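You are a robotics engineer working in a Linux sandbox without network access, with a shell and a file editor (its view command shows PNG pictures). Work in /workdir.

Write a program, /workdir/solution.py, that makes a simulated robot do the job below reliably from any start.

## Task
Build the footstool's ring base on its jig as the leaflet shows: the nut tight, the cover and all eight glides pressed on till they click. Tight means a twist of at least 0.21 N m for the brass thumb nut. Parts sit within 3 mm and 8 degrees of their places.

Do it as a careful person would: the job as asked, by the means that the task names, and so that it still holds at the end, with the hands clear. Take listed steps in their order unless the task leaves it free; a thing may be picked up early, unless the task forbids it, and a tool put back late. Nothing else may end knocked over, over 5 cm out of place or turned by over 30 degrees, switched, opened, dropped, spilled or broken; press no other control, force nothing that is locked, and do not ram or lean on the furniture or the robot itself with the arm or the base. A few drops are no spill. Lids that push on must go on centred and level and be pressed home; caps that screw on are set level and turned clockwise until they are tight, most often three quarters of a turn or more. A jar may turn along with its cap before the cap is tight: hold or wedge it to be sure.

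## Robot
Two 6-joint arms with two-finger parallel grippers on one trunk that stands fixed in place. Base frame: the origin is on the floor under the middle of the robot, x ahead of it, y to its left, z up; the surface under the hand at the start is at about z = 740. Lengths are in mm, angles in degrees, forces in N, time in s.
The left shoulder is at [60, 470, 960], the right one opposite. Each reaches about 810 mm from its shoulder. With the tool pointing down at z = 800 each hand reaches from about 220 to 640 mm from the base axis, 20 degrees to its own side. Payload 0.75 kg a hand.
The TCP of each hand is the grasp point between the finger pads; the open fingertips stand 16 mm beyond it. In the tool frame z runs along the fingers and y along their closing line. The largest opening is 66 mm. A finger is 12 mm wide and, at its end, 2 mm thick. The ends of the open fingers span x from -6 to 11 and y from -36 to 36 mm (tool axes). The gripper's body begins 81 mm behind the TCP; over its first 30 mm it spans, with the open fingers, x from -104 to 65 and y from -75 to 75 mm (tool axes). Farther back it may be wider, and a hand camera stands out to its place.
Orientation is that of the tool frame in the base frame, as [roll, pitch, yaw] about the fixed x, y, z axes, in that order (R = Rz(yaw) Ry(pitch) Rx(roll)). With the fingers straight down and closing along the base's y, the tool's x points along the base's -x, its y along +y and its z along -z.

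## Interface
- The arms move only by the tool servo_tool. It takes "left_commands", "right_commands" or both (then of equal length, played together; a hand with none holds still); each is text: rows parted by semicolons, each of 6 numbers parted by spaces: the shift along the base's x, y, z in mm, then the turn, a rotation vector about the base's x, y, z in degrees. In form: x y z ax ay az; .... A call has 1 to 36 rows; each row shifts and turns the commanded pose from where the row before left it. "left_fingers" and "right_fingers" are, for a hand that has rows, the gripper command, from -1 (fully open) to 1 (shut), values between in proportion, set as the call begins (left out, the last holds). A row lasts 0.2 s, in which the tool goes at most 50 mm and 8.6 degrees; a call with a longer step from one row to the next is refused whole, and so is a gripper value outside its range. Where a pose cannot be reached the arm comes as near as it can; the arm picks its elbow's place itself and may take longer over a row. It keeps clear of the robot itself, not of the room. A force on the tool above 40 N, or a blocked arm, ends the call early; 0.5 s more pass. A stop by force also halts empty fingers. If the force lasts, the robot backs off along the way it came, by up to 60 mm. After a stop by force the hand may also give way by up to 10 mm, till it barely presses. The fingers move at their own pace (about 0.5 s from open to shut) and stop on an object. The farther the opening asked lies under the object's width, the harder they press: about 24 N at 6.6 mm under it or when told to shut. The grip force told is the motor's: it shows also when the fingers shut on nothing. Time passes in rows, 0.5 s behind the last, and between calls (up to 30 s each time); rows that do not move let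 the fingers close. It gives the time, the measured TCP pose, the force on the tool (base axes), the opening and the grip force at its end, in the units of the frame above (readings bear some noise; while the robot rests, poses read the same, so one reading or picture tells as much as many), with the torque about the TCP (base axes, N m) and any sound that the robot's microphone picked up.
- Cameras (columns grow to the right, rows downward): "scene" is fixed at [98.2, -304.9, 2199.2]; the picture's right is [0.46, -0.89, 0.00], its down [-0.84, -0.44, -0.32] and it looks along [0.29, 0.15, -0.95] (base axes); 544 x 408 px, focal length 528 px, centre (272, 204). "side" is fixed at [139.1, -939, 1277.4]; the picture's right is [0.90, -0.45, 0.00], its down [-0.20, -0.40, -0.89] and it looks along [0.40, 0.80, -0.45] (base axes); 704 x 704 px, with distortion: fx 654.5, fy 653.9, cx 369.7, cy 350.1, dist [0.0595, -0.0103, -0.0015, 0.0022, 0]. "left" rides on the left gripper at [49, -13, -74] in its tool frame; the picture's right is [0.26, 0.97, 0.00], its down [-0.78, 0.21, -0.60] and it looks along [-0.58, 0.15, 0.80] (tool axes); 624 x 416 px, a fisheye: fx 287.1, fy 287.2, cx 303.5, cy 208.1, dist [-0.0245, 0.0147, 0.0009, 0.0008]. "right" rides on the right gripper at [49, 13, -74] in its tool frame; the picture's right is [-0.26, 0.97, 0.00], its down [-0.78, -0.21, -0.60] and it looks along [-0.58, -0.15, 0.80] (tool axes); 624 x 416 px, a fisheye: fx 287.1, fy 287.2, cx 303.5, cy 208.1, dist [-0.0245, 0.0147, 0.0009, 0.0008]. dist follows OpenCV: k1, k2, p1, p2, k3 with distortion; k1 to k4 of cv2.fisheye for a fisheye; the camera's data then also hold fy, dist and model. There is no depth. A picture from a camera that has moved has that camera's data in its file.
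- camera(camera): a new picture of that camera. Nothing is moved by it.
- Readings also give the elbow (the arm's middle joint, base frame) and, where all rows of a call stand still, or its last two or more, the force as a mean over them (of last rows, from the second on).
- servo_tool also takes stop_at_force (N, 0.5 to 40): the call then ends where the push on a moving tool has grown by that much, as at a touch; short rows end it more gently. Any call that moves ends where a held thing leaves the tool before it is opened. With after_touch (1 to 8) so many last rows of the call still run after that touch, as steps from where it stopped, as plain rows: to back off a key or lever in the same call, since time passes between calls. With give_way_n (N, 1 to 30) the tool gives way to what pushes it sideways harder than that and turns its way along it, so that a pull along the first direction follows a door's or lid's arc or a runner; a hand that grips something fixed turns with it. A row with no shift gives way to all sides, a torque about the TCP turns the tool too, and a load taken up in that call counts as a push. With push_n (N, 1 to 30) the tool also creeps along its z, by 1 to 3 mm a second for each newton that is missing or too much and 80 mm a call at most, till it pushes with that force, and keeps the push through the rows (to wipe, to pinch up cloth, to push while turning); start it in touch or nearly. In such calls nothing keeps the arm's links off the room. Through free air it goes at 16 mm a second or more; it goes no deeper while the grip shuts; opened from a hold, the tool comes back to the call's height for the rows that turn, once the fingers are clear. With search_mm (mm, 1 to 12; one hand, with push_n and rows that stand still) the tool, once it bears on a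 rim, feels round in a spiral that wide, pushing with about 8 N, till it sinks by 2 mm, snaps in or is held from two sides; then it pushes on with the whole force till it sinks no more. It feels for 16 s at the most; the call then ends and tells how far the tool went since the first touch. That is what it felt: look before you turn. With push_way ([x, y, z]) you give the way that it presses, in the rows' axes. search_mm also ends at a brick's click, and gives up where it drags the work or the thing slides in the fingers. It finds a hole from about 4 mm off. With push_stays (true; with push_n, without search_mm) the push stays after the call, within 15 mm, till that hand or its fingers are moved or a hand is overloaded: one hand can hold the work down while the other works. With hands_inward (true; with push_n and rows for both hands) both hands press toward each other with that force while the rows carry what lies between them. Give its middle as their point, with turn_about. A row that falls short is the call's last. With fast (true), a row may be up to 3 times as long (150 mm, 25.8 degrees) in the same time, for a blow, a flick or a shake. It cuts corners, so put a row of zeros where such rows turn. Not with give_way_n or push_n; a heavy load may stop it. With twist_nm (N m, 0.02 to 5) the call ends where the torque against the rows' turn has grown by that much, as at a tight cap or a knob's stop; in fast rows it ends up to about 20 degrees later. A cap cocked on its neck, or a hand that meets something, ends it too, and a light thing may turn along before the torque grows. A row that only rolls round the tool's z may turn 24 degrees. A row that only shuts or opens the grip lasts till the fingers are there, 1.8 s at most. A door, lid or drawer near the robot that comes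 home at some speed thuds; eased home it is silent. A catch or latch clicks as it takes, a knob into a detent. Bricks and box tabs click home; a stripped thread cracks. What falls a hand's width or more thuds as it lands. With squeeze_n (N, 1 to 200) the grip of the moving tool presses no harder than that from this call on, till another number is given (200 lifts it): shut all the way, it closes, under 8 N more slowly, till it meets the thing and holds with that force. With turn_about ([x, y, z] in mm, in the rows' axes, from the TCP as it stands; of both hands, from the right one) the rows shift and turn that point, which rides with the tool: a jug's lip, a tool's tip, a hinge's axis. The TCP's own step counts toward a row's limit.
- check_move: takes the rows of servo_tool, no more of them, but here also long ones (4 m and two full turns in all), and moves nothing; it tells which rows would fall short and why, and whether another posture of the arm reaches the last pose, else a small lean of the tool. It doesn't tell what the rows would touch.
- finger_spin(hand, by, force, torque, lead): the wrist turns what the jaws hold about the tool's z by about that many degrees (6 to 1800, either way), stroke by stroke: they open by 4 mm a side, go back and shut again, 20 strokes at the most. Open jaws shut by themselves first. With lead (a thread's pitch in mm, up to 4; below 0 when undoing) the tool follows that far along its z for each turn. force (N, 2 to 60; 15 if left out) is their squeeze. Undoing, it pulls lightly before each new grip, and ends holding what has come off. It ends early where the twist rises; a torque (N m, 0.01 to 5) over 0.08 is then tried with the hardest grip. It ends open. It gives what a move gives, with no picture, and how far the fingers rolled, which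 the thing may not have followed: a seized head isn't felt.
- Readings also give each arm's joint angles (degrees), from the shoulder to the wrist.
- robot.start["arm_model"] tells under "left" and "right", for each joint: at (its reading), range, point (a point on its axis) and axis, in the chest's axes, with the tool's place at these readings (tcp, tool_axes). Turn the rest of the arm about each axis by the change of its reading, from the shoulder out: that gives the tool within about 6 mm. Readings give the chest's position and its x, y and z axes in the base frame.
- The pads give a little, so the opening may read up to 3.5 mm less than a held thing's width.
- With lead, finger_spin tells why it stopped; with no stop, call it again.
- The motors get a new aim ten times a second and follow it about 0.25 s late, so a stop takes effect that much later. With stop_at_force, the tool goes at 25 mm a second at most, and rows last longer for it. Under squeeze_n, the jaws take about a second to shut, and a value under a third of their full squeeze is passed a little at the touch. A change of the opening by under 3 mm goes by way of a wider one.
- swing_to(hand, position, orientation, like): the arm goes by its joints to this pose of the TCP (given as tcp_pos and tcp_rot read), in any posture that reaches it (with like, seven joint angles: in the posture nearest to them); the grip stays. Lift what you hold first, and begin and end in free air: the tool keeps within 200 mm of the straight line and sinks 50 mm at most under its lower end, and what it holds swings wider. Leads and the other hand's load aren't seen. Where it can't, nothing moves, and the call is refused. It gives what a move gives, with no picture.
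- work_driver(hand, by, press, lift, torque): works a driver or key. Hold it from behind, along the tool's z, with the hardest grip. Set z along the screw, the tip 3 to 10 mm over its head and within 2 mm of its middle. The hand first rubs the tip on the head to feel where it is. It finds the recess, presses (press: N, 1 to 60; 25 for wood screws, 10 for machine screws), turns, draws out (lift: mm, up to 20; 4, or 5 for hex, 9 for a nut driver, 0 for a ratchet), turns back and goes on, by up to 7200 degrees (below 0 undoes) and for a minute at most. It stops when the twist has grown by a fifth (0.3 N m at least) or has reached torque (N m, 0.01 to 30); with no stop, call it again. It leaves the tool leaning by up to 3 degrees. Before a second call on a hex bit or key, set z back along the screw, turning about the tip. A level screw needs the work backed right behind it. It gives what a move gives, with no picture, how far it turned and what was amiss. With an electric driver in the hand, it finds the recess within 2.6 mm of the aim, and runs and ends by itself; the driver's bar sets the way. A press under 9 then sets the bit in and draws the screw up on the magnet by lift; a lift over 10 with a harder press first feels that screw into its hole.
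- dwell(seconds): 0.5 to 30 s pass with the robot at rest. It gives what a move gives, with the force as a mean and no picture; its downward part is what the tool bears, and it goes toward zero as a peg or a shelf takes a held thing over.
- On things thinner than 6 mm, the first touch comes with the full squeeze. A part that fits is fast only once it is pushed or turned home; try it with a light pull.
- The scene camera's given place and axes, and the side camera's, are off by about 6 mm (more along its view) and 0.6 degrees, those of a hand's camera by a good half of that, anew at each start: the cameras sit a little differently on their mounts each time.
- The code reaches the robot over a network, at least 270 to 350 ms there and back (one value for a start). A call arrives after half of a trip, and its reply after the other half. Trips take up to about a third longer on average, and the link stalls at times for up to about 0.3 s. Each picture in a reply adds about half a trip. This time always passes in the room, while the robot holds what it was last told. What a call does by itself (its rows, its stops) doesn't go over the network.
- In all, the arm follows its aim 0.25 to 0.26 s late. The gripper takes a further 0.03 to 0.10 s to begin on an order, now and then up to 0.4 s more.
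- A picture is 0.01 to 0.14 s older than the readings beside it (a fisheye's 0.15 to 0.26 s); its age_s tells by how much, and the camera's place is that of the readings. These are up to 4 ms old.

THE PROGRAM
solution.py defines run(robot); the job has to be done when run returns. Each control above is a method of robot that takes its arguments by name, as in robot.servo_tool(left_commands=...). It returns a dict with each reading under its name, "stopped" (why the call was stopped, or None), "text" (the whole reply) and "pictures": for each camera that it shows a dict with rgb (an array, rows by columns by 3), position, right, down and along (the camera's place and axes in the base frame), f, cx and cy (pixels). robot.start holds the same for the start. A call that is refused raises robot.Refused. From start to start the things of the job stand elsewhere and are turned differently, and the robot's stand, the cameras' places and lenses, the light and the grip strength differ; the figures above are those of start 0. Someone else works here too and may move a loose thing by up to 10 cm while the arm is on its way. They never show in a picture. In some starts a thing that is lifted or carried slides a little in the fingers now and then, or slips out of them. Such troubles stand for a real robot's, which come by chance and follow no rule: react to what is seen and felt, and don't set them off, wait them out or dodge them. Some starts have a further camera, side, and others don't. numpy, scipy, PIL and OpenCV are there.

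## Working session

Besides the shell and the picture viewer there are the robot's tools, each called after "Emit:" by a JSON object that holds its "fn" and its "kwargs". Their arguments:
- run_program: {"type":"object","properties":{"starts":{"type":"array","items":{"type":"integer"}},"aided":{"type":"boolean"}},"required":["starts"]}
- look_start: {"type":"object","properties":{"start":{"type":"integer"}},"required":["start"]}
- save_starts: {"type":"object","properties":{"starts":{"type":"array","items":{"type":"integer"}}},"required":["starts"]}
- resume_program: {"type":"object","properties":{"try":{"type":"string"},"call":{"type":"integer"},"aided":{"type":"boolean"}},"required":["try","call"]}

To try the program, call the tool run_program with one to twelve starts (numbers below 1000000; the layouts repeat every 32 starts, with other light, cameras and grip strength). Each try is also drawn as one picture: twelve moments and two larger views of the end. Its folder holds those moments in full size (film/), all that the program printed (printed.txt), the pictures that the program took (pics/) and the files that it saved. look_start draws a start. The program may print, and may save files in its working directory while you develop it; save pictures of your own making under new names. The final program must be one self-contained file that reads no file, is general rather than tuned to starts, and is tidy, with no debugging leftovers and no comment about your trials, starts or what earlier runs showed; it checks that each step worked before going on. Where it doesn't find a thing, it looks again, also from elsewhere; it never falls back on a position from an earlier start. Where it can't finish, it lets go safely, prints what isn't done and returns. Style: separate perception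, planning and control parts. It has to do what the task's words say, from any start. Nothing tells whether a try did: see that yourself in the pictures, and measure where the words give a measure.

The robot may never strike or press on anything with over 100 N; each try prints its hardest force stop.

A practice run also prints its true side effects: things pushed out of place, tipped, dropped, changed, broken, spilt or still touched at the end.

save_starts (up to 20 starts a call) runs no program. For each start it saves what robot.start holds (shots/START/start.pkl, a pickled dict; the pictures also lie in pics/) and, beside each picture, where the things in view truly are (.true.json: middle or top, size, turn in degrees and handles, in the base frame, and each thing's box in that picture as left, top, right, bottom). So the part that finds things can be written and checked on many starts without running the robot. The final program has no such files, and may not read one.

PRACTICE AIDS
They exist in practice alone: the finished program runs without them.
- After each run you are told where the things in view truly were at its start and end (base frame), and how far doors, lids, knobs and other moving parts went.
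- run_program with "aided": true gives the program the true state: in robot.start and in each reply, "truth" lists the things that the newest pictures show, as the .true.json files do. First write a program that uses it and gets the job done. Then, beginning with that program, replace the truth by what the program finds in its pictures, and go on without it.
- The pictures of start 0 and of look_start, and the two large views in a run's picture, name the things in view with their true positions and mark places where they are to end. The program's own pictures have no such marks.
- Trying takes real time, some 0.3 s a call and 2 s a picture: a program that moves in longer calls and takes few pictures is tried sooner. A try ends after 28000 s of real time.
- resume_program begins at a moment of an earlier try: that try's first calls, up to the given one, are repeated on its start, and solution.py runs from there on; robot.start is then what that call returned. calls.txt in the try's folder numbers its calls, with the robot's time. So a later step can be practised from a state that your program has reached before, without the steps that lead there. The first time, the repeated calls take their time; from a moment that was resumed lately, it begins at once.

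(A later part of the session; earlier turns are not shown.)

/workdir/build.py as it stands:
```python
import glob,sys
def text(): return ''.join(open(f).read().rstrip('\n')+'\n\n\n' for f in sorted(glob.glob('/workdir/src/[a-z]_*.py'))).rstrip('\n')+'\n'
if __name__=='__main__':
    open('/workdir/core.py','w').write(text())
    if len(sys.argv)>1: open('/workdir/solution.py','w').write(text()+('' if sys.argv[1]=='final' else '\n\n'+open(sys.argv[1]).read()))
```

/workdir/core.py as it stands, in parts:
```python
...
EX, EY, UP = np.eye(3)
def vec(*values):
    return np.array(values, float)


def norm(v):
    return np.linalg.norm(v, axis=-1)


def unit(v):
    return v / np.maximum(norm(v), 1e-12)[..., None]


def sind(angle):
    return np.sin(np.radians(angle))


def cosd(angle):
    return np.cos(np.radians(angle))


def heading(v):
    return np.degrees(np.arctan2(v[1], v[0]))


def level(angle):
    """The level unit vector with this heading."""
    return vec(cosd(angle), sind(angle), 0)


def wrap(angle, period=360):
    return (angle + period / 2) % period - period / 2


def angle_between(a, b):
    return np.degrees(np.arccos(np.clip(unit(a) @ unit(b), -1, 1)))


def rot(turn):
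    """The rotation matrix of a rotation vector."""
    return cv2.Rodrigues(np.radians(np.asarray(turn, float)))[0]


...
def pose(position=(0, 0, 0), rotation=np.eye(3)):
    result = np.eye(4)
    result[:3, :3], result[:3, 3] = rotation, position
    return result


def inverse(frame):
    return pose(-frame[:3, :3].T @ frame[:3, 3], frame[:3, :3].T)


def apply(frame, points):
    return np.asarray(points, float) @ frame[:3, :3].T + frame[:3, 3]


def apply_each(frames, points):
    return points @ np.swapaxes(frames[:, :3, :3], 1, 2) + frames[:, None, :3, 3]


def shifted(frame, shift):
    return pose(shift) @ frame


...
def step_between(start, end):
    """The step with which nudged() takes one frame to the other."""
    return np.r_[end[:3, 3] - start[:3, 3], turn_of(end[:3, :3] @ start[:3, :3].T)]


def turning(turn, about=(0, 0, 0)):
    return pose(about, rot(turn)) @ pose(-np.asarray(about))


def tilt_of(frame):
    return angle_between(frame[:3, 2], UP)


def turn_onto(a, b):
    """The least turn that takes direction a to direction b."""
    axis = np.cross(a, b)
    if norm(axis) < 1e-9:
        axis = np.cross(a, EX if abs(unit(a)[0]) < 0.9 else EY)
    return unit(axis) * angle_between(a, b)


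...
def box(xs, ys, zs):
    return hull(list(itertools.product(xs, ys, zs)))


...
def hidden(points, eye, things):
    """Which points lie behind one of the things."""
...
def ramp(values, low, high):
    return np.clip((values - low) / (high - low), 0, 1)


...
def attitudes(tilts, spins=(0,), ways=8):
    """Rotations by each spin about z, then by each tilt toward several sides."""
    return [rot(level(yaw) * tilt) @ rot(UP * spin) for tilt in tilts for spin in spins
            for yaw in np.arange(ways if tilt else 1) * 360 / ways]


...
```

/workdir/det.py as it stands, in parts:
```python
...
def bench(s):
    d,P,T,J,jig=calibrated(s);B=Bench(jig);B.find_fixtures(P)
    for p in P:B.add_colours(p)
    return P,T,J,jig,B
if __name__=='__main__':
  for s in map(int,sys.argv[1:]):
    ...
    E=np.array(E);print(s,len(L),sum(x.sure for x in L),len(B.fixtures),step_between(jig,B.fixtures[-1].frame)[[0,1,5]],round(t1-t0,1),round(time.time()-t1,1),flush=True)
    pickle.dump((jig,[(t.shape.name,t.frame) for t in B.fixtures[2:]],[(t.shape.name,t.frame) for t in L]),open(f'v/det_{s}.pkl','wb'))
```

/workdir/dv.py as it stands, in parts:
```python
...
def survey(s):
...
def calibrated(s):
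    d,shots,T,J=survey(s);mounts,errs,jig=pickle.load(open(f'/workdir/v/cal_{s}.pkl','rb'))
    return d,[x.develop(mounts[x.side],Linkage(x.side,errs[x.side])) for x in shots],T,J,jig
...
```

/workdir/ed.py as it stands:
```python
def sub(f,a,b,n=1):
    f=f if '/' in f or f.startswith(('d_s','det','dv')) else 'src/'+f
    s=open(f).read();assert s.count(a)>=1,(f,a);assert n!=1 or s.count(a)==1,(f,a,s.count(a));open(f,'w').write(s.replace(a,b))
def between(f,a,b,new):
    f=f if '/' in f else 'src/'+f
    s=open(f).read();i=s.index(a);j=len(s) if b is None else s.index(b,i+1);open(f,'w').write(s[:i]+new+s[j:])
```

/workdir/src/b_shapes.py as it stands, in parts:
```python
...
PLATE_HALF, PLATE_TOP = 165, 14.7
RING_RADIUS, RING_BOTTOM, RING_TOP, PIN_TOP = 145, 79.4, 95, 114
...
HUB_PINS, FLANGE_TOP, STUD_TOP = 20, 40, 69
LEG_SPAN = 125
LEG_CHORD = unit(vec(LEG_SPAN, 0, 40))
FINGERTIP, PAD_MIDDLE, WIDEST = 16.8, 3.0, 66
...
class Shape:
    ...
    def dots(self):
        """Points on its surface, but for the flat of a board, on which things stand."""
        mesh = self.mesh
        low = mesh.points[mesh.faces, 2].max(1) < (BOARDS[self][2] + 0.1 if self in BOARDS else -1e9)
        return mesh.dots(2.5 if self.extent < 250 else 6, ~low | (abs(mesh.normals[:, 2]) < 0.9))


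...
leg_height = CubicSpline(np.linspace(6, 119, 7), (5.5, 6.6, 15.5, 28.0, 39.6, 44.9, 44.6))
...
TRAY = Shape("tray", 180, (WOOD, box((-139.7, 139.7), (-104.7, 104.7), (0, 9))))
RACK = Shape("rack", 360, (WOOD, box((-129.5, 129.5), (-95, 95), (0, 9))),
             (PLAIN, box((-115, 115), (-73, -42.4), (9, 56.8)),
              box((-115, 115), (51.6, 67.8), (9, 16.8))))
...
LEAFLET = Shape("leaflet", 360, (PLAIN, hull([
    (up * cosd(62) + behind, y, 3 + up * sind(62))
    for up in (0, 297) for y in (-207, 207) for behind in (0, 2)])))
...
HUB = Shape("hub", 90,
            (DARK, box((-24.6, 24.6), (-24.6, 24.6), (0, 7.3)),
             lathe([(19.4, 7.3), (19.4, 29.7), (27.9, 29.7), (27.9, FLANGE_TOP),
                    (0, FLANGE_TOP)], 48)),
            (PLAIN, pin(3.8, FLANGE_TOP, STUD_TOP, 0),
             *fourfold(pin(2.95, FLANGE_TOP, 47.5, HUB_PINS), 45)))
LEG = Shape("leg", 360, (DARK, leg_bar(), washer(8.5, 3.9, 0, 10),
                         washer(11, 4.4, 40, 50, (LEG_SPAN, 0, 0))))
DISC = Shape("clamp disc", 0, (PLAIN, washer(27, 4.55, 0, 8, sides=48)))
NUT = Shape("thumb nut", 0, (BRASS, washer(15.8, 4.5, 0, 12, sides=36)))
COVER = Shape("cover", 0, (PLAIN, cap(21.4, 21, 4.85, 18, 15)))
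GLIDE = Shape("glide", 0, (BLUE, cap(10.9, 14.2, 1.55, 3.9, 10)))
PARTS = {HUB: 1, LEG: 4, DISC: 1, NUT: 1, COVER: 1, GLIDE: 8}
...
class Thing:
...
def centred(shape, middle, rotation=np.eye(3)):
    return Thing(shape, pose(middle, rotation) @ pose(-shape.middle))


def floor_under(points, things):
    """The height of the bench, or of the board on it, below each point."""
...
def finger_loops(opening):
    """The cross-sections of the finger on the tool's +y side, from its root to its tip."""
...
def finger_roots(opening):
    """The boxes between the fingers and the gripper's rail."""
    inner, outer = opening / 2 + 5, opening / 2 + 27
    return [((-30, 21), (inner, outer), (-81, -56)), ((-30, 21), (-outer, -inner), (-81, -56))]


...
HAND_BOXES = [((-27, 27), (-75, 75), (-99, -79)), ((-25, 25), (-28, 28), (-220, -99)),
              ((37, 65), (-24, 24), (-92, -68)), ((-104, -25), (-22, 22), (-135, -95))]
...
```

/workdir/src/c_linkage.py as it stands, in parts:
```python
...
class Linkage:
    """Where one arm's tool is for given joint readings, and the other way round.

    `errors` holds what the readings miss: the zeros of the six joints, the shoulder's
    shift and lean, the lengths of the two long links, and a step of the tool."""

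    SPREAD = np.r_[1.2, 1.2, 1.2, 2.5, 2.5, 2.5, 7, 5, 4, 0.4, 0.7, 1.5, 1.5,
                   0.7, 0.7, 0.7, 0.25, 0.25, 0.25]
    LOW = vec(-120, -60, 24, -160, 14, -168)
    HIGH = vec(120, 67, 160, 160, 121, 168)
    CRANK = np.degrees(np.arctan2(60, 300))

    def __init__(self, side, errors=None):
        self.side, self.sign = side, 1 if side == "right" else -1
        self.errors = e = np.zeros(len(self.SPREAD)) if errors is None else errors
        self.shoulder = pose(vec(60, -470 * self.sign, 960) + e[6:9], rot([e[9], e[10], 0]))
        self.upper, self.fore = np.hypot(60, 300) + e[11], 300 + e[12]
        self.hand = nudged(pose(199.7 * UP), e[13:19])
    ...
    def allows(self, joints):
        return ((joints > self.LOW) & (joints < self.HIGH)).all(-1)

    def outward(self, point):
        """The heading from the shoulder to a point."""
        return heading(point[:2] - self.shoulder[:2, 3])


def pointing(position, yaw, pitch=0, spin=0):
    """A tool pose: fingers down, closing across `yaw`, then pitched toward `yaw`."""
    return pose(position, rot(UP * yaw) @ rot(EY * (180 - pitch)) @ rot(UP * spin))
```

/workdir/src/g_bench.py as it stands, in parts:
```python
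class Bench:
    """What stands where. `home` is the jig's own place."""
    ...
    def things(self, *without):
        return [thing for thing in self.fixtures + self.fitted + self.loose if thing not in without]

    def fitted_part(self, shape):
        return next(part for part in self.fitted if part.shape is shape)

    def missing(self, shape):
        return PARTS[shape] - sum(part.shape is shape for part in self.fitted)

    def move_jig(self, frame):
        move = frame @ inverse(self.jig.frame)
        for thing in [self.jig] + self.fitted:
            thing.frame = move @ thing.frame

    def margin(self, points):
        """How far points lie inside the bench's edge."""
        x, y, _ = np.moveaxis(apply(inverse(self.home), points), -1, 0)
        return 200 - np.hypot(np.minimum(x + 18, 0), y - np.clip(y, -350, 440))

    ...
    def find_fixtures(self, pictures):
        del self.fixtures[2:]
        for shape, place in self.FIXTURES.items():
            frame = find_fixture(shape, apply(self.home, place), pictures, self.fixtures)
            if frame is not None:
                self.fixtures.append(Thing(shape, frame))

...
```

```bash
cd /workdir && rm src/h_views.py && cat > src/h_clearance.py <<'E'
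# ======================================================================================
# Planning: keeping clear. What moves is a set of balls: rows of x, y, z and radius.
# ======================================================================================

def balls_in(*ranges, swell=0):
    """Balls that fill a box."""
    radius = min(high - low for low, high in ranges) / 2
    axes = []
    for low, high in ranges:
        count = int(np.ceil((high - low - 2 * radius) / (1.5 * radius + 1) - 0.2)) + 1
        axes.append(np.linspace(low + radius, high - radius, count) if count > 1
                    else [(low + high) / 2])
    return [(*centre, radius + swell) for centre in itertools.product(*axes)]


@functools.lru_cache(maxsize=None)
def hand_balls(opening):
    loops, finger, z = finger_loops(opening), [], FINGERTIP - 1
    while z > -52:
        rear, inner, front, outer = (np.interp(z, loops[:, 0, 2], loops[:, corner, axis])
                                     for corner in (0, 2) for axis in (0, 1))
        radius = (outer - inner) / 2
        finger += balls_in((rear, front), (inner, outer), (z - radius, z + radius))
        z -= max(1.2 * radius, 3)
    balls = finger + [(x, -y, z, radius) for x, y, z, radius in finger] + [(0, 0, -200, 45)]
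    for corners in finger_roots(opening) + HAND_BOXES:
        balls += balls_in(*corners, swell=4)
    return np.array(balls)


def part_balls(shape):
    if shape is LEG:
        return np.array([(x, 0, leg_height(x), 10) for x in np.linspace(0, LEG_SPAN, 10)])
    points = shape.mesh.dots(9, slice(None))
    return np.c_[points, np.full(len(points), 3.0)]


class Obstacles:
    """Tells how far something stays from a set of things and from the bench."""

    def __init__(self, things):
        self.things = things
        points = np.vstack([apply(thing.frame, thing.shape.dots) for thing in things])
        self.tree = cKDTree(points, balanced_tree=False)

    def distances(self, points, farthest):
        return np.minimum(self.tree.query(points, distance_upper_bound=farthest)[0], farthest)

    def gaps(self, tools, balls, ample):
        """The clearance, up to `ample`, at each tool pose. Fingertips may skim the bench."""
        centres, radii = apply_each(tools, balls[:, :3]), balls[:, 3]
        heights = centres[..., 2] - radii - floor_under(centres, self.things)
        gaps = np.where(heights < 0, heights - 2, heights + 8 * (radii < 3)).min(1, initial=ample)
        for radius in np.unique(radii):
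            distances = self.distances(centres[:, radii == radius], radius + ample)
            gaps = np.minimum(gaps, distances.min(1) - radius)
        return gaps


def raised(linkage, joints, height):
    """Joint angles that lift the tool to a height, drawn in toward the shoulder if need be."""
    tool = linkage.tool(joints)
    inward = -level(linkage.outward(apply(tool, -200 * UP)))
    shifts = [UP * max(height - tool[2, 3], 0) + inward * way for way in range(0, 150, 5)]
    options = linkage.joints(np.array([shifted(tool, shift) for shift in shifts]))
    good = (options[:, 2] > min(joints[2], 30) - 0.1) & (abs(options - joints).max(1) < 60)
    good &= (options[:, 4] > 12) & (options[:, 4] < 124) & (abs(options[:, 5]) < 173)
    return options[good.argmax()] if good.any() else joints


def route(linkage, start, goal, balls, obstacles):
    """A joint path that keeps clear and slows down near things, or None."""
    heights = [linkage.tool(joints)[2, 3] for joints in (start, goal)]
    options = []
    for rise in (0, 30, 60, 100, 140, 190, 250):
        height = min(heights) + rise
        corners = [start, raised(linkage, start, height), raised(linkage, goal, height), goal]
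        path = np.vstack([start] + [np.linspace(a, b, int(abs(b - a) @ linkage.SWEEP / 14) + 2)[1:]
                                    for a, b in zip(corners, corners[1:])])
        tools = np.array([linkage.tool(joints) for joints in path])
        gaps = obstacles.gaps(tools, balls, 35)
        steps = np.array([step_between(a, b) for a, b in zip(tools, tools[1:])])
        gone = np.r_[0, np.cumsum(norm(steps[:, :3]))]
        wanted = np.minimum(gaps[0] + 0.3 * gone, gaps[-1] + 0.3 * (gone[-1] - gone))
        shortfall = (np.minimum(wanted, 30) - gaps).max()
        if gaps.min() > min(gaps[0], gaps[-1], 8) - 4:
            paces = np.clip(1.2 * gaps[1:], 12, 42)
            rows = np.maximum(norm(steps[:, :3]) / paces, norm(steps[:, 3:]) / 8)
            options.append((shortfall + rise / 40, path, np.r_[0, np.cumsum(rows)]))
            if shortfall < 2:
                break
    if not options:
        return None
    _, path, rows = min(options, key=lambda option: option[0])
    times = np.linspace(0, rows[-1], int(rows[-1]) + 2)[1:]
    return list(np.transpose([np.interp(times, rows, angles) for angles in path.T]))
E
cat > src/i_views.py <<'E'
# ======================================================================================
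# Planning: where to look from
# ======================================================================================

PARKED = vec(0, -8, 112, 0, 76, 0)
SIGHT_LINE = vec(49, 0, -74), vec(-0.33, 0, 0.944)  # through the clear part of a hand's picture

# Each view: the point looked at (ahead of the jig's middle and toward the arm's own side),
# the camera's distance from it, and the tool's pitch, sideways lean and spin.
SURVEY = [(-170, 380, 340, 0, 6, 0), (0, 380, 380, 0, 12, 15), (170, 330, 360, 15, 6, 20),
          (150, 220, 370, 10, 0, -10), (0, 260, 320, 0, -10, 35), (-160, 220, 340, -12, 0, 0),
          (-170, 10, 360, 0, 10, -35), (-30, 50, 400, 22, -12, 0), (-60, 110, 330, 0, 20, 60)]


def view_joints(linkage, point, distance, pitch=0, lean=0, spin=0):
    """Joint angles from which the hand's camera sees a point, pitched more if need be."""
    yaw = linkage.outward(point)
    for more in (0, 8, 16, 24, 32, 40, 48, -10, -20):
        turn = rot(level(yaw) * lean * linkage.sign)
        turn = turn @ pointing(point, yaw, pitch + more, -spin * linkage.sign)[:3, :3]
        slant = max(-(turn @ SIGHT_LINE[1])[2] / SIGHT_LINE[1][2], 0.6)
        tool = pose(point, turn) @ pose(-SIGHT_LINE[0] - distance / slant * SIGHT_LINE[1])
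        joints = linkage.joints(tool)
        if linkage.allows(joints) and joints[4] > 25 and joints[2] > 35:
            return joints
    return None


def views_of(linkage, point, distance, count, obstacles):
    """Joint angles for up to `count` clear views of a point, from different sides."""
    views, ways = [], []
    for more, (pitch, lean) in itertools.product(
            (0, 50, 110), ((5, 22), (5, -22), (35, 0), (-25, 0), (10, 0), (35, 25), (35, -25))):
        joints = view_joints(linkage, point, distance + more, pitch, lean)
        if joints is None or len(views) == count:
            continue
        tool = linkage.tool(joints)
        eye = apply(tool, SIGHT_LINE[0])
        if (all(angle_between(eye - point, way) > 18 for way in ways)
                and obstacles.gaps(tool[None], hand_balls(WIDEST), 30)[0] > 24
                and not hidden(point[None], eye, obstacles.things)[0]):
            views.append(joints)
            ways.append(eye - point)
    return views
E
cat > src/j_grasps.py <<'E'
# ======================================================================================
# Planning: grasps, and the way of a part to its seat
# ======================================================================================

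def pinch(point, yaw, pitch, beyond):
    """The tool pose whose pads meet on a point, with the fingertips `beyond` mm past it."""
    return pointing(point, yaw, pitch) @ pose((-PAD_MIDDLE, 0, beyond - FINGERTIP))


def round_grasps(shape):
    """Kinds of grasp across a round part: one for each pitch, and on the hub for each yaw."""
    middle, half = (FLANGE_TOP - 5, 9) if shape is HUB else (shape.height / 2, shape.height / 2)
    period = shape.period or 10
    for pitch, first in itertools.product(range(-180, 180, 6), range(0, period, 10)):
        room = 0.85 * half - 0.4 - 5.3 * abs(sind(pitch))
        beyond = np.clip(room / max(abs(cosd(pitch)), 0.01), 1.1 * half - 4.4, None)
        tools = [pinch(UP * middle, yaw, pitch, min(beyond, 5.5))
                 for yaw in range(first, 360, period)]
        yield tools, np.full(len(tools), max(3 - beyond, 0) / 2)


def leg_grasps():
    """Kinds of grasp on a leg's flanks and on its flats, each with a few sideways leans."""
    leans = vec(0, -7, 7, -14, 14, -20, 20)
    for x, side, pitch, spin in itertools.product(
            range(32, 97, 16), range(0, 360, 90), range(-60, 61, 10), (0, 180)):
        slope = np.degrees(np.arctan(leg_height(x, 1)))
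        section = pose((x, 0, leg_height(x)), rot(EY * -slope))
        beyond = (6.5 if side % 180 else 3.5) - 4 * abs(sind(pitch))
        tool = pinch(0 * UP, spin, pitch, beyond)
        yield ([section @ turning(EX * (side + lean)) @ tool for lean in leans],
               (leans / 11) ** 2 + ((x - 64) / 45) ** 2)


class Grasps:
    """Tool poses in a part's frame, by kind and variant.

    Whichever variant of a kind it is taken with, the part lies the same way in the hand."""

    def __init__(self, shape):
        self.shape = shape
        self.width = 16.4 if shape is LEG else 2 * shape.radius
        self.opening = min(self.width + 10, WIDEST)
        kinds = leg_grasps() if shape is LEG else round_grasps(shape)
        tools, costs = map(np.array, zip(*kinds))
        balls = hand_balls(self.opening)
        distances = cKDTree(shape.dots).query(apply_each(tools[:, 0], balls[:, :3]))[0]
        clear = (distances - balls[:, 3]).min(1) > 1.5
        self.tools, self.costs = tools[clear], costs[clear]

    @functools.cached_property
    def pair_costs(self):
        """For any two kinds, how awkward it is for both hands to hold the part at once."""
        tips, palms = (apply_each(self.tools[:, 0], UP[None] * z)[:, 0] for z in (12, -90))
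        apart, wide = norm(tips[:, None] - tips), norm(palms[:, None] - palms)
        costs = 2 * ramp(-wide, -210, -150) ** 2 + ramp(-apart, -45, -30)
        return np.where((apart > 30) & (wide > 150), costs, np.inf)


grasps_of = functools.lru_cache(maxsize=None)(Grasps)


@functools.lru_cache(maxsize=None)
def like_poses(shape):
    """Poses, relative to its seat, in which a part may be let go, and what each one costs."""
    if shape is LEG:
        rolls = np.arange(-14, 15, 2.0)
        return np.array([turning(LEG_CHORD * roll, 3 * UP) for roll in rolls]), (rolls / 7) ** 2
    yaws = np.arange(0, 360, shape.period or 5)
    return np.array([turning(UP * yaw) for yaw in yaws]), np.zeros(len(yaws))


def backed_off(tool, distance):
    return tool @ pose(-UP * distance)


def strain(linkage, tools, opening, obstacles, in_air=False):
    """How awkward each tool pose is for an arm; infinite where it is out of reach or collides."""
    shape, tools = tools.shape[:-2], tools.reshape(-1, 4, 4)
    slants = np.degrees(np.arccos(np.clip(-tools[:, 2, 2], -1, 1))) * (not in_air)
    costs, good = np.full(len(tools), np.inf), np.flatnonzero(slants < 57)
    joints = linkage.joints(tools[good])
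    fine = linkage.allows(joints)
    for near in (shifted(tools[good], 30 * UP), backed_off(tools[good], 35)):
        near = linkage.joints(near)
        fine &= linkage.allows(near) & (abs(near - joints).max(1) < 30)
    good, joints = good[fine], joints[fine]
    if len(good):
        margins = np.minimum(joints - linkage.LOW, linkage.HIGH - joints)
        gaps = obstacles.gaps(tools[good], hand_balls(opening), 8)
        costs[good] = ((slants[good] / 38) ** 2 + 0.7 * (ramp(-margins, -18, 0) ** 2).sum(1)
                       + 0.5 * (joints[:, 5] / 170) ** 2
                       + np.where(gaps > -1, ((8 - gaps) / 4) ** 2, np.inf))
    return costs.reshape(shape)


@dataclass(eq=False)
class Seat:
    """A place for a part, on the thing `base`. It slides down into it by `depth`."""
    base: Thing
    local: np.ndarray
    depth: float = 0

    @property
    def frame(self):
        return self.base.frame @ self.local


def resting_places(part, bench, linkages, obstacles):
    """Seats on the bench or its boards: some handy for each arm, some within reach of both."""
    shape = part.shape
    radius = shape.extent if shape is LEG else 1.1 * norm(shape.mesh.points[:, :2]).max()
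    x, y = np.mgrid[-192:200:8, -480:560:8]
    spots = apply(bench.home, np.c_[x.ravel(), y.ravel(), 0 * x.ravel()])
    spots[:, 2] = floor_under(spots, obstacles.things)
    room = np.minimum(bench.margin(spots), obstacles.distances(spots + 3 * UP, radius + 40))
    overhead = [obstacles.distances(spots + UP * z, radius + 50) - 12 for z in (35, 65, 95)]
    room = np.min([room] + overhead, 0) - radius
    spots, room = spots[room > 7], room[room > 7]
    reaches = [linkage.reach(spots) for linkage in linkages.values()]
    chosen = []
    for count, costs in [(1, abs(reach - 440) / 4 - room) for reach in reaches] + [
            (5, np.max(reaches, 0) - 2 * room)]:
        for _ in range(count):
            if np.isfinite(costs).any():
                chosen.append(spots[costs.argmin()])
                costs = np.where(norm(spots - chosen[-1]) > 60, costs, np.inf)
    if shape is LEG:
        turns = [rot(UP * yaw) @ rot(EY * 19) for yaw in range(0, 360, 30)]
    else:
        turns = attitudes((0,), range(0, shape.period or 1, 30))
        if tilt_of(part.frame) > 60 and shape in (GLIDE, COVER):
            turns += attitudes((90,)) + attitudes((180,), ways=1)
    ground = Thing(None, np.eye(4))
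    return [Seat(ground, pose(spot - UP * (shape.mesh.points @ turn[2]).min(), turn))
            for spot in chosen for turn in turns]


@dataclass
class Handover:
    """The giving hand's tool pose, and the other hand's grasp."""
    tool: np.ndarray
    grasp: np.ndarray


class Way:
    """The cheapest ways for a part to one of some seats.

    Where no grasp suits both ends, it goes by resting places, or a leg from hand to hand."""

    REGRASP, HANDOVER = 4, 5
    MEETING = vec(420, 0, 1010)

    def __init__(self, part, seats, bench, linkages):
        self.part, self.bench, self.linkages = part, bench, linkages
        self.grasps, self.obstacles = grasps_of(part.shape), Obstacles(bench.things(part))
        self.stops = {seat: 0 for seat in seats}  # with what is left to pay from each
        self.to_go = np.min([self.costs_at(seat.frame, 2).min(2) for seat in seats], 0)
        self.widened = False

    def costs_at(self, frame, fussiness=1, opening=None):
        """By arm, kind and variant: the cost of holding the part in this pose."""
        tools = frame @ self.grasps.tools
        return np.array([strain(linkage, tools, opening or self.grasps.opening, self.obstacles)
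                         for linkage in self.linkages.values()]) + fussiness * self.grasps.costs

    def widen(self):
        """Takes resting places and handovers into account."""
        if self.widened:
            return
        self.widened = True
        places = resting_places(self.part, self.bench, self.linkages, self.obstacles)
        tables = [self.costs_at(place.frame).min(2) for place in places]
        for _ in range(4):
            for place, table in zip(places, tables):
                self.stops[place] = self.REGRASP + (table + self.to_go).min()
                self.to_go = np.minimum(self.to_go, table + self.stops[place])
            if self.part.shape is LEG:
                passed = (self.grasps.pair_costs + self.to_go[::-1, None]).min(2)
                self.to_go = np.minimum(self.to_go, passed + self.HANDOVER)

    def first_grasp(self):
        """The arm's side, the grasp and the opening to pick the part up with, or None."""
        random = np.random.default_rng(self.part.failures)
        openings = self.grasps.opening, self.grasps.width + 5
        costs = np.array([self.costs_at(self.part.frame, 1, opening) + 2.5 * k
                          for k, opening in enumerate(openings)])
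        costs += min(self.part.failures, 3) * random.random(costs.shape[1:])
        if (costs + self.to_go[..., None]).min() > costs.min() + self.REGRASP:
            self.widen()
        costs += self.to_go[..., None]
        tight, arm, kind, variant = best = np.unravel_index(costs.argmin(), costs.shape)
        if np.isinf(costs[best]):
            return None
        return list(self.linkages)[arm], self.grasps.tools[kind, variant], openings[tight]

    def release(self, side, grasp, seat):
        """The cost and the tool pose of the best way to bring the held part into a seat."""
        poses, costs = like_poses(self.part.shape)
        tools = seat.frame @ poses @ grasp
        costs = costs + strain(self.linkages[side], tools, self.grasps.opening, self.obstacles)
        return costs.min(), tools[costs.argmin()]

    def next_stop(self, side, grasp):
        """Where the held part goes next: a seat, a resting place, a handover, or None."""
        options = [(self.release(side, grasp, seat)[0] + rest, seat)
                   for seat, rest in self.stops.items() if rest < np.inf]
        if min(cost for cost, _ in options) > self.REGRASP + 1:
            if not self.widened:
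                self.widen()
                return self.next_stop(side, grasp)
            if self.part.shape is LEG:
                options += itertools.islice(self.handovers(side, grasp), 12)
        cost, stop = min(options, key=lambda option: option[0])
        return stop if cost < np.inf else None

    def handovers(self, side, grasp):
        """Ways to pass the held part to the other hand, with their costs, likeliest first."""
        giver = list(self.linkages).index(side)
        kind = norm((self.grasps.tools[:, 0] - grasp) * (30, 30, 30, 1)).sum(1).argmin()
        rests = self.grasps.pair_costs[kind] + self.to_go[1 - giver] + self.HANDOVER
        balls = hand_balls(WIDEST)
        holding = hand_balls(self.grasps.opening)
        for other in np.argsort(rests)[:np.isfinite(rests).sum()]:
            taking = self.grasps.tools[other, 0]
            apart = norm(apply(taking, balls[:, :3])[:, None] - apply(grasp, holding[:, :3]))
            gap = (apart - balls[:, 3:] - holding[:, 3]).min()
            if gap < 12:
                continue
            left, right = (grasp, taking) if giver == 0 else (taking, grasp)
            lined_up = turning(turn_onto(right[:3, 2] - left[:3, 2], EY)) @ pose(-LEG.middle)
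            frames = np.array([pose(self.MEETING, rot(EX * roll)) @ lined_up
                               for roll in range(0, 360, 10)])
            costs = sum(strain(linkage, frames @ tool, WIDEST, self.obstacles, in_air=True)
                        for linkage, tool in zip(self.linkages.values(), (left, right)))
            if costs.min() < np.inf:
                yield (rests[other] + costs.min() / 2 + 20 / gap - 1,
                       Handover(frames[costs.argmin()] @ grasp, taking))
E
cat > src/k_seats.py <<'E'
# ======================================================================================
# Planning: the seats of the parts, and where the jig has to stand
# ======================================================================================

LEG_TOP = FLANGE_TOP + 10
NUT_SEAT = LEG_TOP + DISC.height
THREAD_START, THREAD_PITCH = STUD_TOP - 4, 1.25
UPRIGHT_REACH = 588  # from a shoulder, with the fingers straight down over the stud


def free_seats(shape, bench):
    """The seats on the jig that still lack a part of this shape."""
    jig = bench.jig
    if shape is HUB:
        seats = [Seat(jig, pose(UP * PLATE_TOP), 11)]
    elif shape is GLIDE:
        seats = [Seat(jig, pose(level(angle) * RING_RADIUS + UP * (RING_TOP + 11)), 8)
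                 for angle in range(0, 360, 45)]
    elif shape is LEG:
        seats = [leg_seat(angle, bench) for angle in range(45, 360, 90)]
    else:
        height = {DISC: LEG_TOP, NUT: THREAD_START, COVER: NUT_SEAT + 1}[shape]
        seats = [Seat(bench.fitted_part(HUB), pose(UP * height), STUD_TOP + 1 - height)]
    taken = [part.frame[:3, 3] for part in bench.fitted if part.shape is shape]
    return [seat for seat in seats if all(norm(seat.frame[:3, 3] - place) > 14 for place in taken)]


def leg_seat(angle, bench):
    """From the hub's pin to the ring's long pin at this angle."""
    hub = inverse(bench.jig.frame) @ bench.fitted_part(HUB).frame
    twist = wrap(heading(hub[:3, 0]), 90)
    inner = hub[:3, 3] * (1, 1, 0) + level(angle + twist) * HUB_PINS
    span = level(angle) * RING_RADIUS - inner
    origin = inner + unit(span) * (norm(span) - LEG_SPAN) / 2 + UP * (PLATE_TOP + FLANGE_TOP)
    return Seat(bench.jig, pose(origin, rot(UP * heading(span))), PIN_TOP - RING_TOP)


def misfit(part, seat):
    """How far a part is off its seat at worst: sideways and upward."""
    ends = [(0, 0, 5), (LEG_SPAN, 0, 45)] if part.shape is LEG else [(0, 0, 0)]
    offsets = apply(inverse(seat.frame) @ part.frame, ends) - ends
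    return norm(offsets[:, :2]).max(), offsets[:, 2].max()


@dataclass
class Pull:
    """A slide of the jig by the ring's point at `angle`, and the parts in its way."""
    angle: float
    goal: np.ndarray
    in_the_way: list


def plan_pull(bench, linkages):
    """The least slide of the jig that lets a hand stand upright over the stud, or None."""
    def reaches(frame):
        return [linkage.reach(frame[:3, 3]) for linkage in linkages.values()]

    def touches(frame, thing, margin):
        points = apply(inverse(frame) @ thing.frame, thing.shape.dots)
        return (abs(points[:, :2]) < PLATE_HALF + margin).all(1).any()

    if min(reaches(bench.jig.frame)) < UPRIGHT_REACH:
        return None
    boards = [thing for thing in bench.fixtures if thing.shape in (TRAY, RACK)]
    options = []
    for angle in (152, 158, 164, 170, 175, 180, 185, 190):
        in_the_way = []
        for length in range(10, 170, 5):
            goal = bench.jig.frame @ pose(level(angle) * length)
            in_the_way += [part for part in bench.loose
                           if part not in in_the_way and touches(goal, part, 6)]
            if min(reaches(goal)) < UPRIGHT_REACH - 8:
                cost = (length + sum(12 if part.shape is GLIDE else 30 for part in in_the_way)
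                        + 200 * sum(touches(goal, board, 6) for board in boards)
                        + max(reaches(goal)[0] - UPRIGHT_REACH, 0))
                options.append((cost, Pull(angle, goal, in_the_way)))
                break
    return min(options, key=lambda option: option[0], default=(0, None))[1]
E
python3 - <<'E'
from ed import *
sub('c_linkage.py','''    CRANK =''','''    SWEEP = vec(9, 9, 6, 3, 3.5, 1.5)  # about how far the hand moves for a degree of each joint
    CRANK =''')
sub('c_linkage.py','''    def outward(self, point):''','''    def reach(self, points):
        return norm(points[..., :2] - self.shoulder[:2, 3])

    def outward(self, point):''')
sub('g_bench.py','''            if frame is not None:
''','''            if frame is None and shape is LEAFLET:
                frame = self.home @ pose(place)  # keeps the hands out of the space behind the jig
            if frame is not None:
''')
E
cat > sim.py <<'E'
from dv import *
SH={s.name:s for s in(TRAY,RACK,LEAFLET,*PARTS)}
def load(s):
    jig,F,L=pickle.load(open(f'v/det_{s}.pkl','rb'));B=Bench(jig);B.fixtures+=[Thing(SH[n],f) for n,f in F];B.loose=[Thing(SH[n],f,True) for n,f in L]
    errs=pickle.load(open(f'v/cal_{s}.pkl','rb'))[1];return B,{h:Linkage(h,errs[h]) for h in('left','right')}
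def sim(s,B,K):
    t0=time.time();p=plan_pull(B,K);out=f'{s}: '
    if p:
        out+=f'pull {p.angle} {norm(p.goal[:3,3]-B.home[:3,3]):.0f} {[x.shape.name for x in p.in_the_way]}';B.move_jig(p.goal)
        for x in p.in_the_way:x.frame=resting_places(x,B,K,Obstacles(B.things(x)))[0].frame
    for sh in PARTS:
        out+=f'\n  {sh.name}: '
        while B.missing(sh):
            seats=free_seats(sh,B);ob=[]
            x=min([x for x in B.loose if x.shape is sh],key=lambda x:tilt_of(x.frame)-x.middle[2]);w=Way(x,seats,B,K);g=w.first_grasp()
            if g is None:out+=f'NOGRASP{x.middle}';x.frame=seats[0].frame;B.loose.remove(x);B.fitted.append(x);continue
            h,g,op=g;T=x.frame@g;out+=f'{h[0]}{180-tilt_of(T):.0f}({strain(K[h],T[None],op,w.obstacles)[0]:.1f}{"t" if op<w.grasps.opening else ""})'
            for _ in range(4):
                st=w.next_stop(h,g)
                if not isinstance(st,Handover):break
                h='left' if h=='right' else 'right';out+=f'>H{angle_between(g[:3,2],st.grasp[:3,2]):.0f}';g=st.grasp
            if st is None:out+='NOSTOP';st=seats[0]
            c,T=w.release(h,g,st);x.frame=st.frame;out+=f'>{180-tilt_of(T):.0f}({c:.1f})'
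            if st in seats:B.loose.remove(x);B.fitted.append(x);out+=' '
            else:out+=f'@{apply(inverse(B.jig.frame),x.middle)[:2].round().astype(int).tolist()}t{tilt_of(x.frame):.0f},'.replace(' ','')
    print(out.replace('\n  clamp',' |').replace('\n  thumb',' |').replace('\n  cover',' | cover').replace('\n  hub',' | hub'),f'{time.time()-t0:.0f}s',flush=True)
if __name__=='__main__':
    for s in map(int,sys.argv[1:]):sim(s,*load(s))
E
timeout 500 python3 sim.py 0 1 2 4 7 > o1.txt 2>&1 & timeout 500 python3 sim.py 8 15 18 19 26; wait; cat o1.txt
```

```text
8:  | hub: r42(1.4)>42(1.8) 
  leg: l4(0.2)>5(0.0) l13(0.2)>5(0.1) l9(0.1)>15(0.2) l18(0.3)>H164>13(0.2)  | disc: r42(1.5)>42(1.9)  | nut: l21(0.4)>12(0.1)  | cover: l25(1.1)>24(1.0) 
  glide: r8(0.0)>6(0.2) r9(0.3)>6(0.3) r17(0.5)>18(0.5) r36(1.3)>36(2.3) l22(0.8)>24(0.5) r3(0.0)>0(0.0)@[-184,-184]t0,l6(0.1)>6(0.1) r33(1.4)>30(0.7)@[-192,-48]t0,l6(0.1)>6(0.2) r21(0.6)>18(0.3)@[-192,-48]t0,l6(0.1)>6(0.2)  13s
15: pull 152 60 ['glide'] | hub: r49(2.5)>48(1.9) 
  leg: l4(0.2)>5(0.0) l4(0.1)>5(0.2) l7(0.1)>5(0.3) l7(1.5)>27(0.7)  | disc: r17(0.3)>18(1.2)  | nut: r19(0.4)>18(0.7)  | cover: r13(0.3)>24(1.1) 
  glide: r5(0.0)>6(0.1) r0(0.0)>0(0.1) r1(0.0)>0(0.2) r24(0.4)>24(1.3) l0(0.0)>0(0.2) r36(0.9)>36(1.7) r47(1.9)>48(2.5) r6(0.2)>6(0.0)@[-139,-132]t0,l18(0.9)>18(0.4)  5s
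18:  | hub: r42(1.3)>42(1.7) 
  leg: l4(0.2)>5(0.0) l10(0.2)>17(0.2) l19(0.6)>5(0.1) l15(0.3)>5(0.2)  | disc: r42(1.4)>42(2.0)  | nut: r39(1.3)>42(1.5)  | cover: l18(0.3)>0(0.2) 
  glide: r7(0.0)>6(0.2) r13(0.1)>12(0.2) r22(0.8)>24(0.5) r33(1.1)>36(2.5) l7(0.1)>6(0.1) l9(0.1)>12(0.2) r4(0.0)>0(0.0)@[-184,-192]t0,l6(0.2)>6(0.2) l27(1.1)>24(0.5)  8s
19:  | hub: r23(0.5)>24(1.0) 
  leg: l10(0.3)>5(0.0) l4(0.2)>23(0.4) l9(0.4)>H96>44(1.8) l2(0.1)>H154>3(0.0)  | disc: r23(0.5)>24(1.5)  | nut: r25(0.8)>24(0.9)  | cover: r25(0.6)>24(1.6) 
  glide: r7(0.1)>6(0.1) r5(0.0)>6(0.2) r12(1.0)>12(0.2) l13(0.4)>12(0.2) r31(0.8)>30(1.6) l25(0.9)>24(0.6) r14(0.3)>12(0.1)@[-192,-72]t0,l6(0.1)>6(0.2) r14(0.3)>12(0.1)@[-192,-136]t0,l30(0.7)>30(0.7)  14s
26: pull 152 70 [] | hub: r21(0.5)>30(0.7) 
  leg: l5(0.1)>5(0.0) l5(0.1)>5(0.2) l20(0.5)>6(0.4) l8(0.4)>H120>H88>27(0.7)  | disc: r25(0.5)>24(0.6)  | nut: r15(0.2)>18(0.9)  | cover: r23(0.6)>24(1.1) 
  glide: r3(0.0)>0(0.1) r8(0.0)>6(0.1) r5(0.0)>6(0.2) r26(0.5)>24(1.3) r35(0.9)>36(1.8) r50(2.3)>48(2.7) r9(0.1)>6(0.0)@[-130,-137]t0,l24(0.9)>24(0.5) r41(1.2)>48(1.9)@[-127,-204]t90,l48(2.1)>42(1.5)  14s
0: pull 175 155 ['leg'] | hub: r27(1.0)>36(1.0) 
  leg: l5(0.2)>5(0.0) l18(0.4)>5(0.3) l6(0.0)>25(0.8) l23(1.0)>23(0.4)@[126,516]t19,l6(0.0)>25(0.8)  | disc: r1(0.9)>0(0.2)  | nut: r5(0.0)>6(0.0)  | cover: r3(0.0)>0(0.4) 
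  glide: r1(0.0)>0(0.1) r8(0.1)>6(0.1) r1(0.0)>0(0.2) r6(0.2)>6(0.3) r47(7.8)>42(1.5) r26(0.8)>30(1.2) r30(0.6)>36(1.6) r4(0.3)>6(0.0)@[69,-362]t90,r48(1.6)>42(1.6)  13s
1: pull 152 65 ['glide'] | hub: r42(1.5)>42(1.9) 
  leg: l5(0.3)>5(0.0) l6(0.1)>5(0.2) l11(0.3)>5(0.3) l18(0.7)>35(0.9)  | disc: r42(1.4)>42(2.9)  | nut: r24(0.7)>48(2.0)  | cover: NOGRASP[ 740.7 -219.1  748.1]
  glide: r6(0.0)>6(0.2) r11(0.1)>12(0.2) l0(0.0)>0(0.2) l30(1.2)>30(0.8) r42(1.6)>42(2.9) r7(0.0)>6(0.0)@[-135,-135]t0,l18(0.5)>18(0.4) r13(0.4)>12(0.1)@[-135,-135]t0,l18(0.5)>18(0.4) r7(0.0)>6(0.0)@[-135,-135]t0,l30(0.8)>30(1.2)  9s
2:  | hub: r30(0.8)>30(0.8) 
  leg: NOGRASP[461.5 341.6 764.4]l9(0.1)>5(0.0) l10(0.1)>5(0.2) l8(0.8)>23(0.4)  | disc: r24(0.5)>24(1.5)  | nut: r24(0.7)>24(0.9)  | cover: r24(0.6)>24(1.7) 
  glide: r6(0.0)>6(0.1) r1(0.0)>0(0.2) r11(0.3)>12(0.2) r28(0.6)>30(1.7) r43(1.6)>42(2.4) r7(0.0)>6(0.1)@[-192,-72]t0,l6(0.1)>6(0.1) l13(0.2)>12(0.3) r47(1.9)>43(1.7)@[-197,-131]t90,l48(1.7)>42(1.3)  11s
Traceback (most recent call last):
  File "/workdir/sim.py", line 28, in <module>
    for s in map(int,sys.argv[1:]):sim(s,*load(s))
                                   ~~~^^^^^^^^^^^^
  File "/workdir/sim.py", line 10, in sim
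    for x in p.in_the_way:x.frame=resting_places(x,B,K,Obstacles(B.things(x)))[0].frame
                                  ~~~~~~~~~~~~~~~~~~~~~~~~~~~~~~~~~~~~~~~~~~~~^^^
IndexError: list index out of range
```

```bash
cd /workdir && python3 - <<'E'
from ed import *
between('j_grasps.py','def resting_places','@dataclass\nclass Handover','''def free_spots(footprint, radius, shared, bench, linkages, obstacles):
    """Spots with room round a footprint's points: a handy one for each arm, and some for both."""
    x, y = np.mgrid[-192:200:8, -480:560:8]
    spots = apply(bench.home, np.c_[x.ravel(), y.ravel(), 0 * x.ravel()])
    spots[:, 2] = floor_under(spots, obstacles.things)
    points = spots[:, None] + footprint
    room = [obstacles.distances(points + UP * z, radius + 50) - 12 for z in (35, 65, 95)]
    room += [obstacles.distances(points + 3 * UP, radius + 38), bench.margin(points)]
    room = np.min(room, (0, 2)) - radius
    spots, room = spots[room > 7], room[room > 7]
    reaches = [linkage.reach(spots) for linkage in linkages.values()]
    wishes = [(1, abs(reach - 440) / 4 - room) for reach in reaches]
    for count, costs in wishes + [(shared, np.max(reaches, 0) - 2 * room)]:
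        for _ in range(count):
            if np.isfinite(costs).any():
                spot = spots[costs.argmin()]
                costs = np.where(norm(spots - spot) > 65, costs, np.inf)
                yield spot


def resting_places(part, bench, linkages, obstacles):
    """Seats on the bench or its boards where a part can wait."""
    shape = part.shape
    if shape is LEG:
        places = [(spot, rot(UP * yaw) @ rot(EY * 19)) for line in range(0, 180, 30)
                  for spot in free_spots(np.outer(np.linspace(-66, 66, 7), level(line)), 16, 1,
                                         bench, linkages, obstacles) for yaw in (line, line + 180)]
    else:
        radius = 1.1 * norm(shape.mesh.points[:, :2]).max()
        places = []
        for spot in free_spots(np.zeros((1, 3)), radius, 7, bench, linkages, obstacles):
            turns = attitudes((0,), range(0, shape.period or 1, 30))
            if tilt_of(part.frame) > 60 and shape in (GLIDE, COVER) and bench.margin(spot) > 60:
                turns += attitudes((90,)) + attitudes((180,), ways=1)
            places += [(spot, turn) for turn in turns]
    ground, seats = Thing(None, np.eye(4)), []
    for spot, turn in places:
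        lowest = ((shape.mesh.points - shape.middle) @ turn[2]).min()
        seats.append(Seat(ground, centred(shape, spot - UP * lowest, turn).frame))
    return seats


''')
sub('j_grasps.py','''        tables = [self.costs_at(place.frame).min(2) for place in places]
''','''        tables = [self.costs_at(place.frame).min(2) for place in places]
        risks = [ramp(-self.bench.margin(place.frame[:3, 3]), -60, -20) for place in places]
''')
sub('j_grasps.py','''            for place, table in zip(places, tables):
                self.stops[place] = self.REGRASP + (table''','''            for place, table, risk in zip(places, tables, risks):
                self.stops[place] = self.REGRASP + risk + (table''')
sub('k_seats.py','cost = (length + sum(12 if part.shape is GLIDE else 30 for part in in_the_way)\n','cost = ((length / 10) ** 2 + sum(part.shape.extent / 2 for part in in_the_way)\n')
E
cat > t.py <<'E'
from sim import *
B,K=load(1);x=[x for x in B.loose if x.shape is COVER][0];print(tilt_of(x.frame),K['right'].reach(x.middle),K['right'].errors)
G=grasps_of(COVER);T=(x.frame@G.tools).reshape(-1,4,4);q=K['right'].joints(T);ok=K['right'].allows(q)&(T[:,2,2]<-cosd(57));print(ok.sum())
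O=Obstacles(B.things(x));print(np.c_[np.degrees(np.arccos(-T[ok,2,2])),q[ok],O.gaps(T[ok],hand_balls(53),8),K['right'].joints(shifted(T[ok],30*UP))[:,2]])
print({s.name:grasps_of(s).tools.shape[:2] for s in PARTS},len(hand_balls(53)))
E
python3 t.py
```

```text
2.816499169206469 725.2543851468471 [ 0.8 -0.3 -0.1 -1.4 -0.6 -0.4  0.2  0.   0.7  0.1  0.4  0.3  0.3  0.   0.2 -0.5 -0.3  0.3 -0. ]
1
[[ 56.8  23.4  67.   55.4 -79.5  14.4 -89.5 -30.6  57.6]]
{'hub': (540, 4), 'leg': (480, 7), 'clamp disc': (60, 36), 'thumb nut': (60, 36), 'cover': (60, 36), 'glide': (60, 36)} 126
```

```bash
cd /workdir && cat > t.py <<'E'
from sim import *
for s in range(32):
    T={}
    for f in glob.glob(f'shots/{s}/pics/*.true.json'):
        d=json.load(open(f))
        for x in (d if isinstance(d,list) else d.get('things',[])):
            if x['name'] in NAMES:T[(x['name'],tuple(x['centre']))]=x
    L=[(int(min(np.hypot(t['centre'][0]-60,t['centre'][1]-y) for y in(470,-470))),NAMES[t['name']].name,*map(int,t['centre']),t['tilt']) for t in T.values()]
    L=[l for l in L if l[0]>690]
    if L:print(s,len(T),sorted(L)[::-1])
E
python3 t.py
```

```text
0 16 [(718, 'glide', 778, -456, 747, 0)]
1 16 [(721, 'cover', 738, -222, 750, 0)]
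3 16 [(700, 'glide', 706, -200, 747, 0)]
4 16 [(727, 'cover', 750, -240, 750, 0)]
7 16 [(745, 'hub', 791, -322, 774, 0)]
8 16 [(696, 'glide', 631, -71, 747, 0)]
11 16 [(719, 'hub', 754, -281, 774, 0)]
13 16 [(717, 'hub', 636, -43, 783, 0), (699, 'glide', 728, -262, 747, 0)]
14 16 [(708, 'hub', 750, -308, 774, 0)]
15 16 [(730, 'hub', 770, -298, 774, 0)]
24 16 [(692, 'hub', 693, -188, 774, 0)]
29 16 [(700, 'hub', 744, -319, 774, 0)]
30 16 [(699, 'glide', 714, -222, 747, 0)]
```

```bash
cd /workdir && cat > t.py <<'E'
from sim import *
for s in (0,1,2,4,7,8,15,18,19,26):
    B,K=load(s);J=survey(s)[3];o=[]
    for h in K:
        k=K[h];best=[]
        for p in(42,48,51,54):
            r=np.arange(690,770);q=k.joints(np.array([pinch(k.shoulder[:3,3]*(1,1,0)+level(20*k.sign)*x+UP*750.5,20*k.sign,p,5.5) for x in r]));ok=(q[:,1]<69.3)&(q[:,2]>24);best.append((int(r[ok].max()),int(q[ok][-1,4])))
        o.append((round(k.reach(B.home[:3,3])-Linkage(h).reach(J)),best))
    print(s,o[0][0],o[1])
d=survey(0)[0];print(d['start']['arm_model']['right'])
E
python3 t.py | cut -c1-900
```

```text
0 -3 (4, [(722, 28), (732, 19), (736, 14), (738, 9)])
1 -1 (2, [(724, 28), (733, 18), (737, 14), (739, 9)])
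2 2 (-1, [(723, 27), (732, 17), (736, 13), (738, 8)])
4 1 (-6, [(722, 25), (732, 16), (735, 11), (738, 7)])
7 -3 (2, [(724, 28), (733, 19), (737, 14), (739, 9)])
8 5 (1, [(724, 27), (733, 18), (737, 13), (739, 8)])
15 -2 (-3, [(725, 27), (734, 18), (738, 13), (741, 9)])
18 -2 (4, [(724, 29), (734, 20), (738, 15), (741, 10)])
19 -1 (-1, [(724, 27), (734, 18), (738, 13), (740, 8)])
26 7 (2, [(724, 28), (734, 19), (737, 14), (740, 10)])
{'at': [41.52, 11.12, 0.0, 84.7, -0.02, 85.45, 41.22], 'range': [[-175.0, 175.0], [-104.0, 70.0], [0.0, 0.0], [2.0, 178.0], [-175.0, 175.0], [-105.0, 126.0], [-175.0, 175.0]], 'point': [[60.0, -470.0, -48.0], [60.0, -470.0, 0.0], [60.0, -470.0, 0.0], [147.1, -392.9, 282.9], [296.0, -261.0, 262.6], [370.5, -195.1, 252.5], [368.8, -196.6, 147.8]], 'axis': [[0.0, 0.0, 1.0], [-0.6629, 0.7487, 0.0], [0.0, 0.0, 0.0], [-0.6629, 0.7487, 0.0], [0.7449, 0.6595, -0.1013], [-0.6629, 0.7487, -0.0004], [-0.0163, -0.0149, -0.9998]], 'slides': [False, False, False, False, False, False, False], 'tcp': [367.4, -198.1, 52.8], 'tool_axes': [[-0.9999, -0.0043, 0.0156], [-0.0045, 0.9999, -0.0148], [-0.0155, -0.0149, -0.9998]]}
```

```bash
cd /workdir && python3 - <<'E'
from ed import *
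sub('c_linkage.py','-160, 14, -168','-160, 10, -168')
sub('c_linkage.py','vec(120, 67, 160','vec(120, 69.3, 160')
sub('h_clearance.py','(options[:, 4] > 12)','(options[:, 4] > 9)')
sub('j_grasps.py','range(-180, 180, 6)','range(-177, 180, 6)')
sub('j_grasps.py','''        room = 0.85 * half - 0.4 - 5.3 * abs(sind(pitch))
        beyond = np.clip(room / max(abs(cosd(pitch)), 0.01), 1.1 * half - 4.4, None)
        tools = [pinch(UP * middle, yaw, pitch, min(beyond, 5.5))
                 for yaw in range(first, 360, period)]
''','''        slant = wrap(pitch, 90 if half > 7 else 180)
        room = min(0.85 * half - 0.4, 6.3) - 5.3 * abs(sind(slant))
        beyond = np.clip(room / cosd(slant), 0, 6)
        tools = [pinch(UP * middle, yaw, pitch, beyond) for yaw in range(first, 360, period)]
''')
E
timeout 500 python3 sim.py 0 1  > o1.txt 2>&1 & timeout 500 python3 sim.py 4 7; wait; cat o1.txt
```

```text
4: pull 170 75 ['glide', 'leg'] | hub: r15(0.3)>15(0.3) 
  leg: l4(0.2)>5(0.0) l12(0.3)>35(0.8) l14(0.1)>5(0.2) l7(0.3)>18(0.4)  | disc: r16(0.2)>15(0.3)  | nut: r14(0.1)>15(0.2)  | cover: r42(1.9)>39(1.5) 
  glide: r3(0.0)>3(0.1) r1(0.0)>3(0.1) l3(0.0)>3(0.1) r4(0.0)>3(0.2) r19(0.2)>21(0.7) r25(0.4)>27(1.2) r42(1.5)>39(1.6) r6(0.0)>9(1.6)@[-86,-13]t0,l9(1.5)>9(0.4)  11s
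7: pull 152 60 ['glide'] | hub: r52(2.8)>51(2.0) 
  leg: l4(0.2)>5(0.0) l4(0.1)>5(0.2) l12(0.3)>35(0.8) l25(1.2)>H99>3(0.0)  | disc: r22(0.3)>21(0.8)  | nut: r20(0.4)>21(0.4)  | cover: r25(0.4)>21(0.8) 
  glide: r1(0.0)>3(0.1) l3(0.0)>3(0.1) r4(0.0)>3(0.2) r26(0.5)>27(1.3) r30(0.7)>33(2.0) r48(2.5)>51(2.4) r25(1.1)>21(0.4)@[-139,-132]t0,l21(0.7)>21(0.4) r17(0.4)>3(0.2)@[-19,-308]t90,r51(1.8)>39(1.3)@[-139,-132]t0,l21(0.7)>21(0.5)  22s
0: pull 190 120 ['leg', 'glide'] | hub: r30(0.8)>39(1.2) 
  leg: l5(0.2)>5(0.0) l25(0.5)>47(1.8) l4(0.0)>19(3.8) l20(0.9)>20(0.3)@[38,501]t19,l6(0.0)>27(4.4)  | disc: r4(0.3)>3(0.0)  | nut: r2(0.0)>3(0.0)  | cover: r6(0.0)>3(0.4) 
  glide: r4(0.0)>3(0.1) r16(0.9)>15(0.2) l3(0.0)>3(0.1) r14(0.3)>15(0.3) r9(0.2)>9(0.3) r44(1.9)>39(1.2) r5(0.0)>9(0.5) r32(0.7)>39(2.0)  21s
1: pull 152 65 ['glide'] | hub: r45(1.7)>45(1.8) 
  leg: l5(0.2)>5(0.0) l6(0.1)>5(0.2) l11(0.3)>5(0.3) l18(0.6)>35(0.9)  | disc: r45(1.6)>45(2.3)  | nut: r23(0.6)>45(1.6)  | cover: r48(2.3)>45(2.0) 
  glide: r3(0.0)>3(0.2) r14(0.2)>15(0.2) l3(0.0)>3(0.1) r19(0.3)>21(0.4) r39(1.4)>39(2.9) r9(0.1)>9(0.1)@[-135,-135]t0,l15(0.5)>15(0.3) r16(0.3)>15(0.2)@[-135,-135]t0,l15(0.5)>15(0.3) r2(0.0)>3(0.0)@[-127,-207]t0,l33(1.0)>33(0.9)  9s
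```

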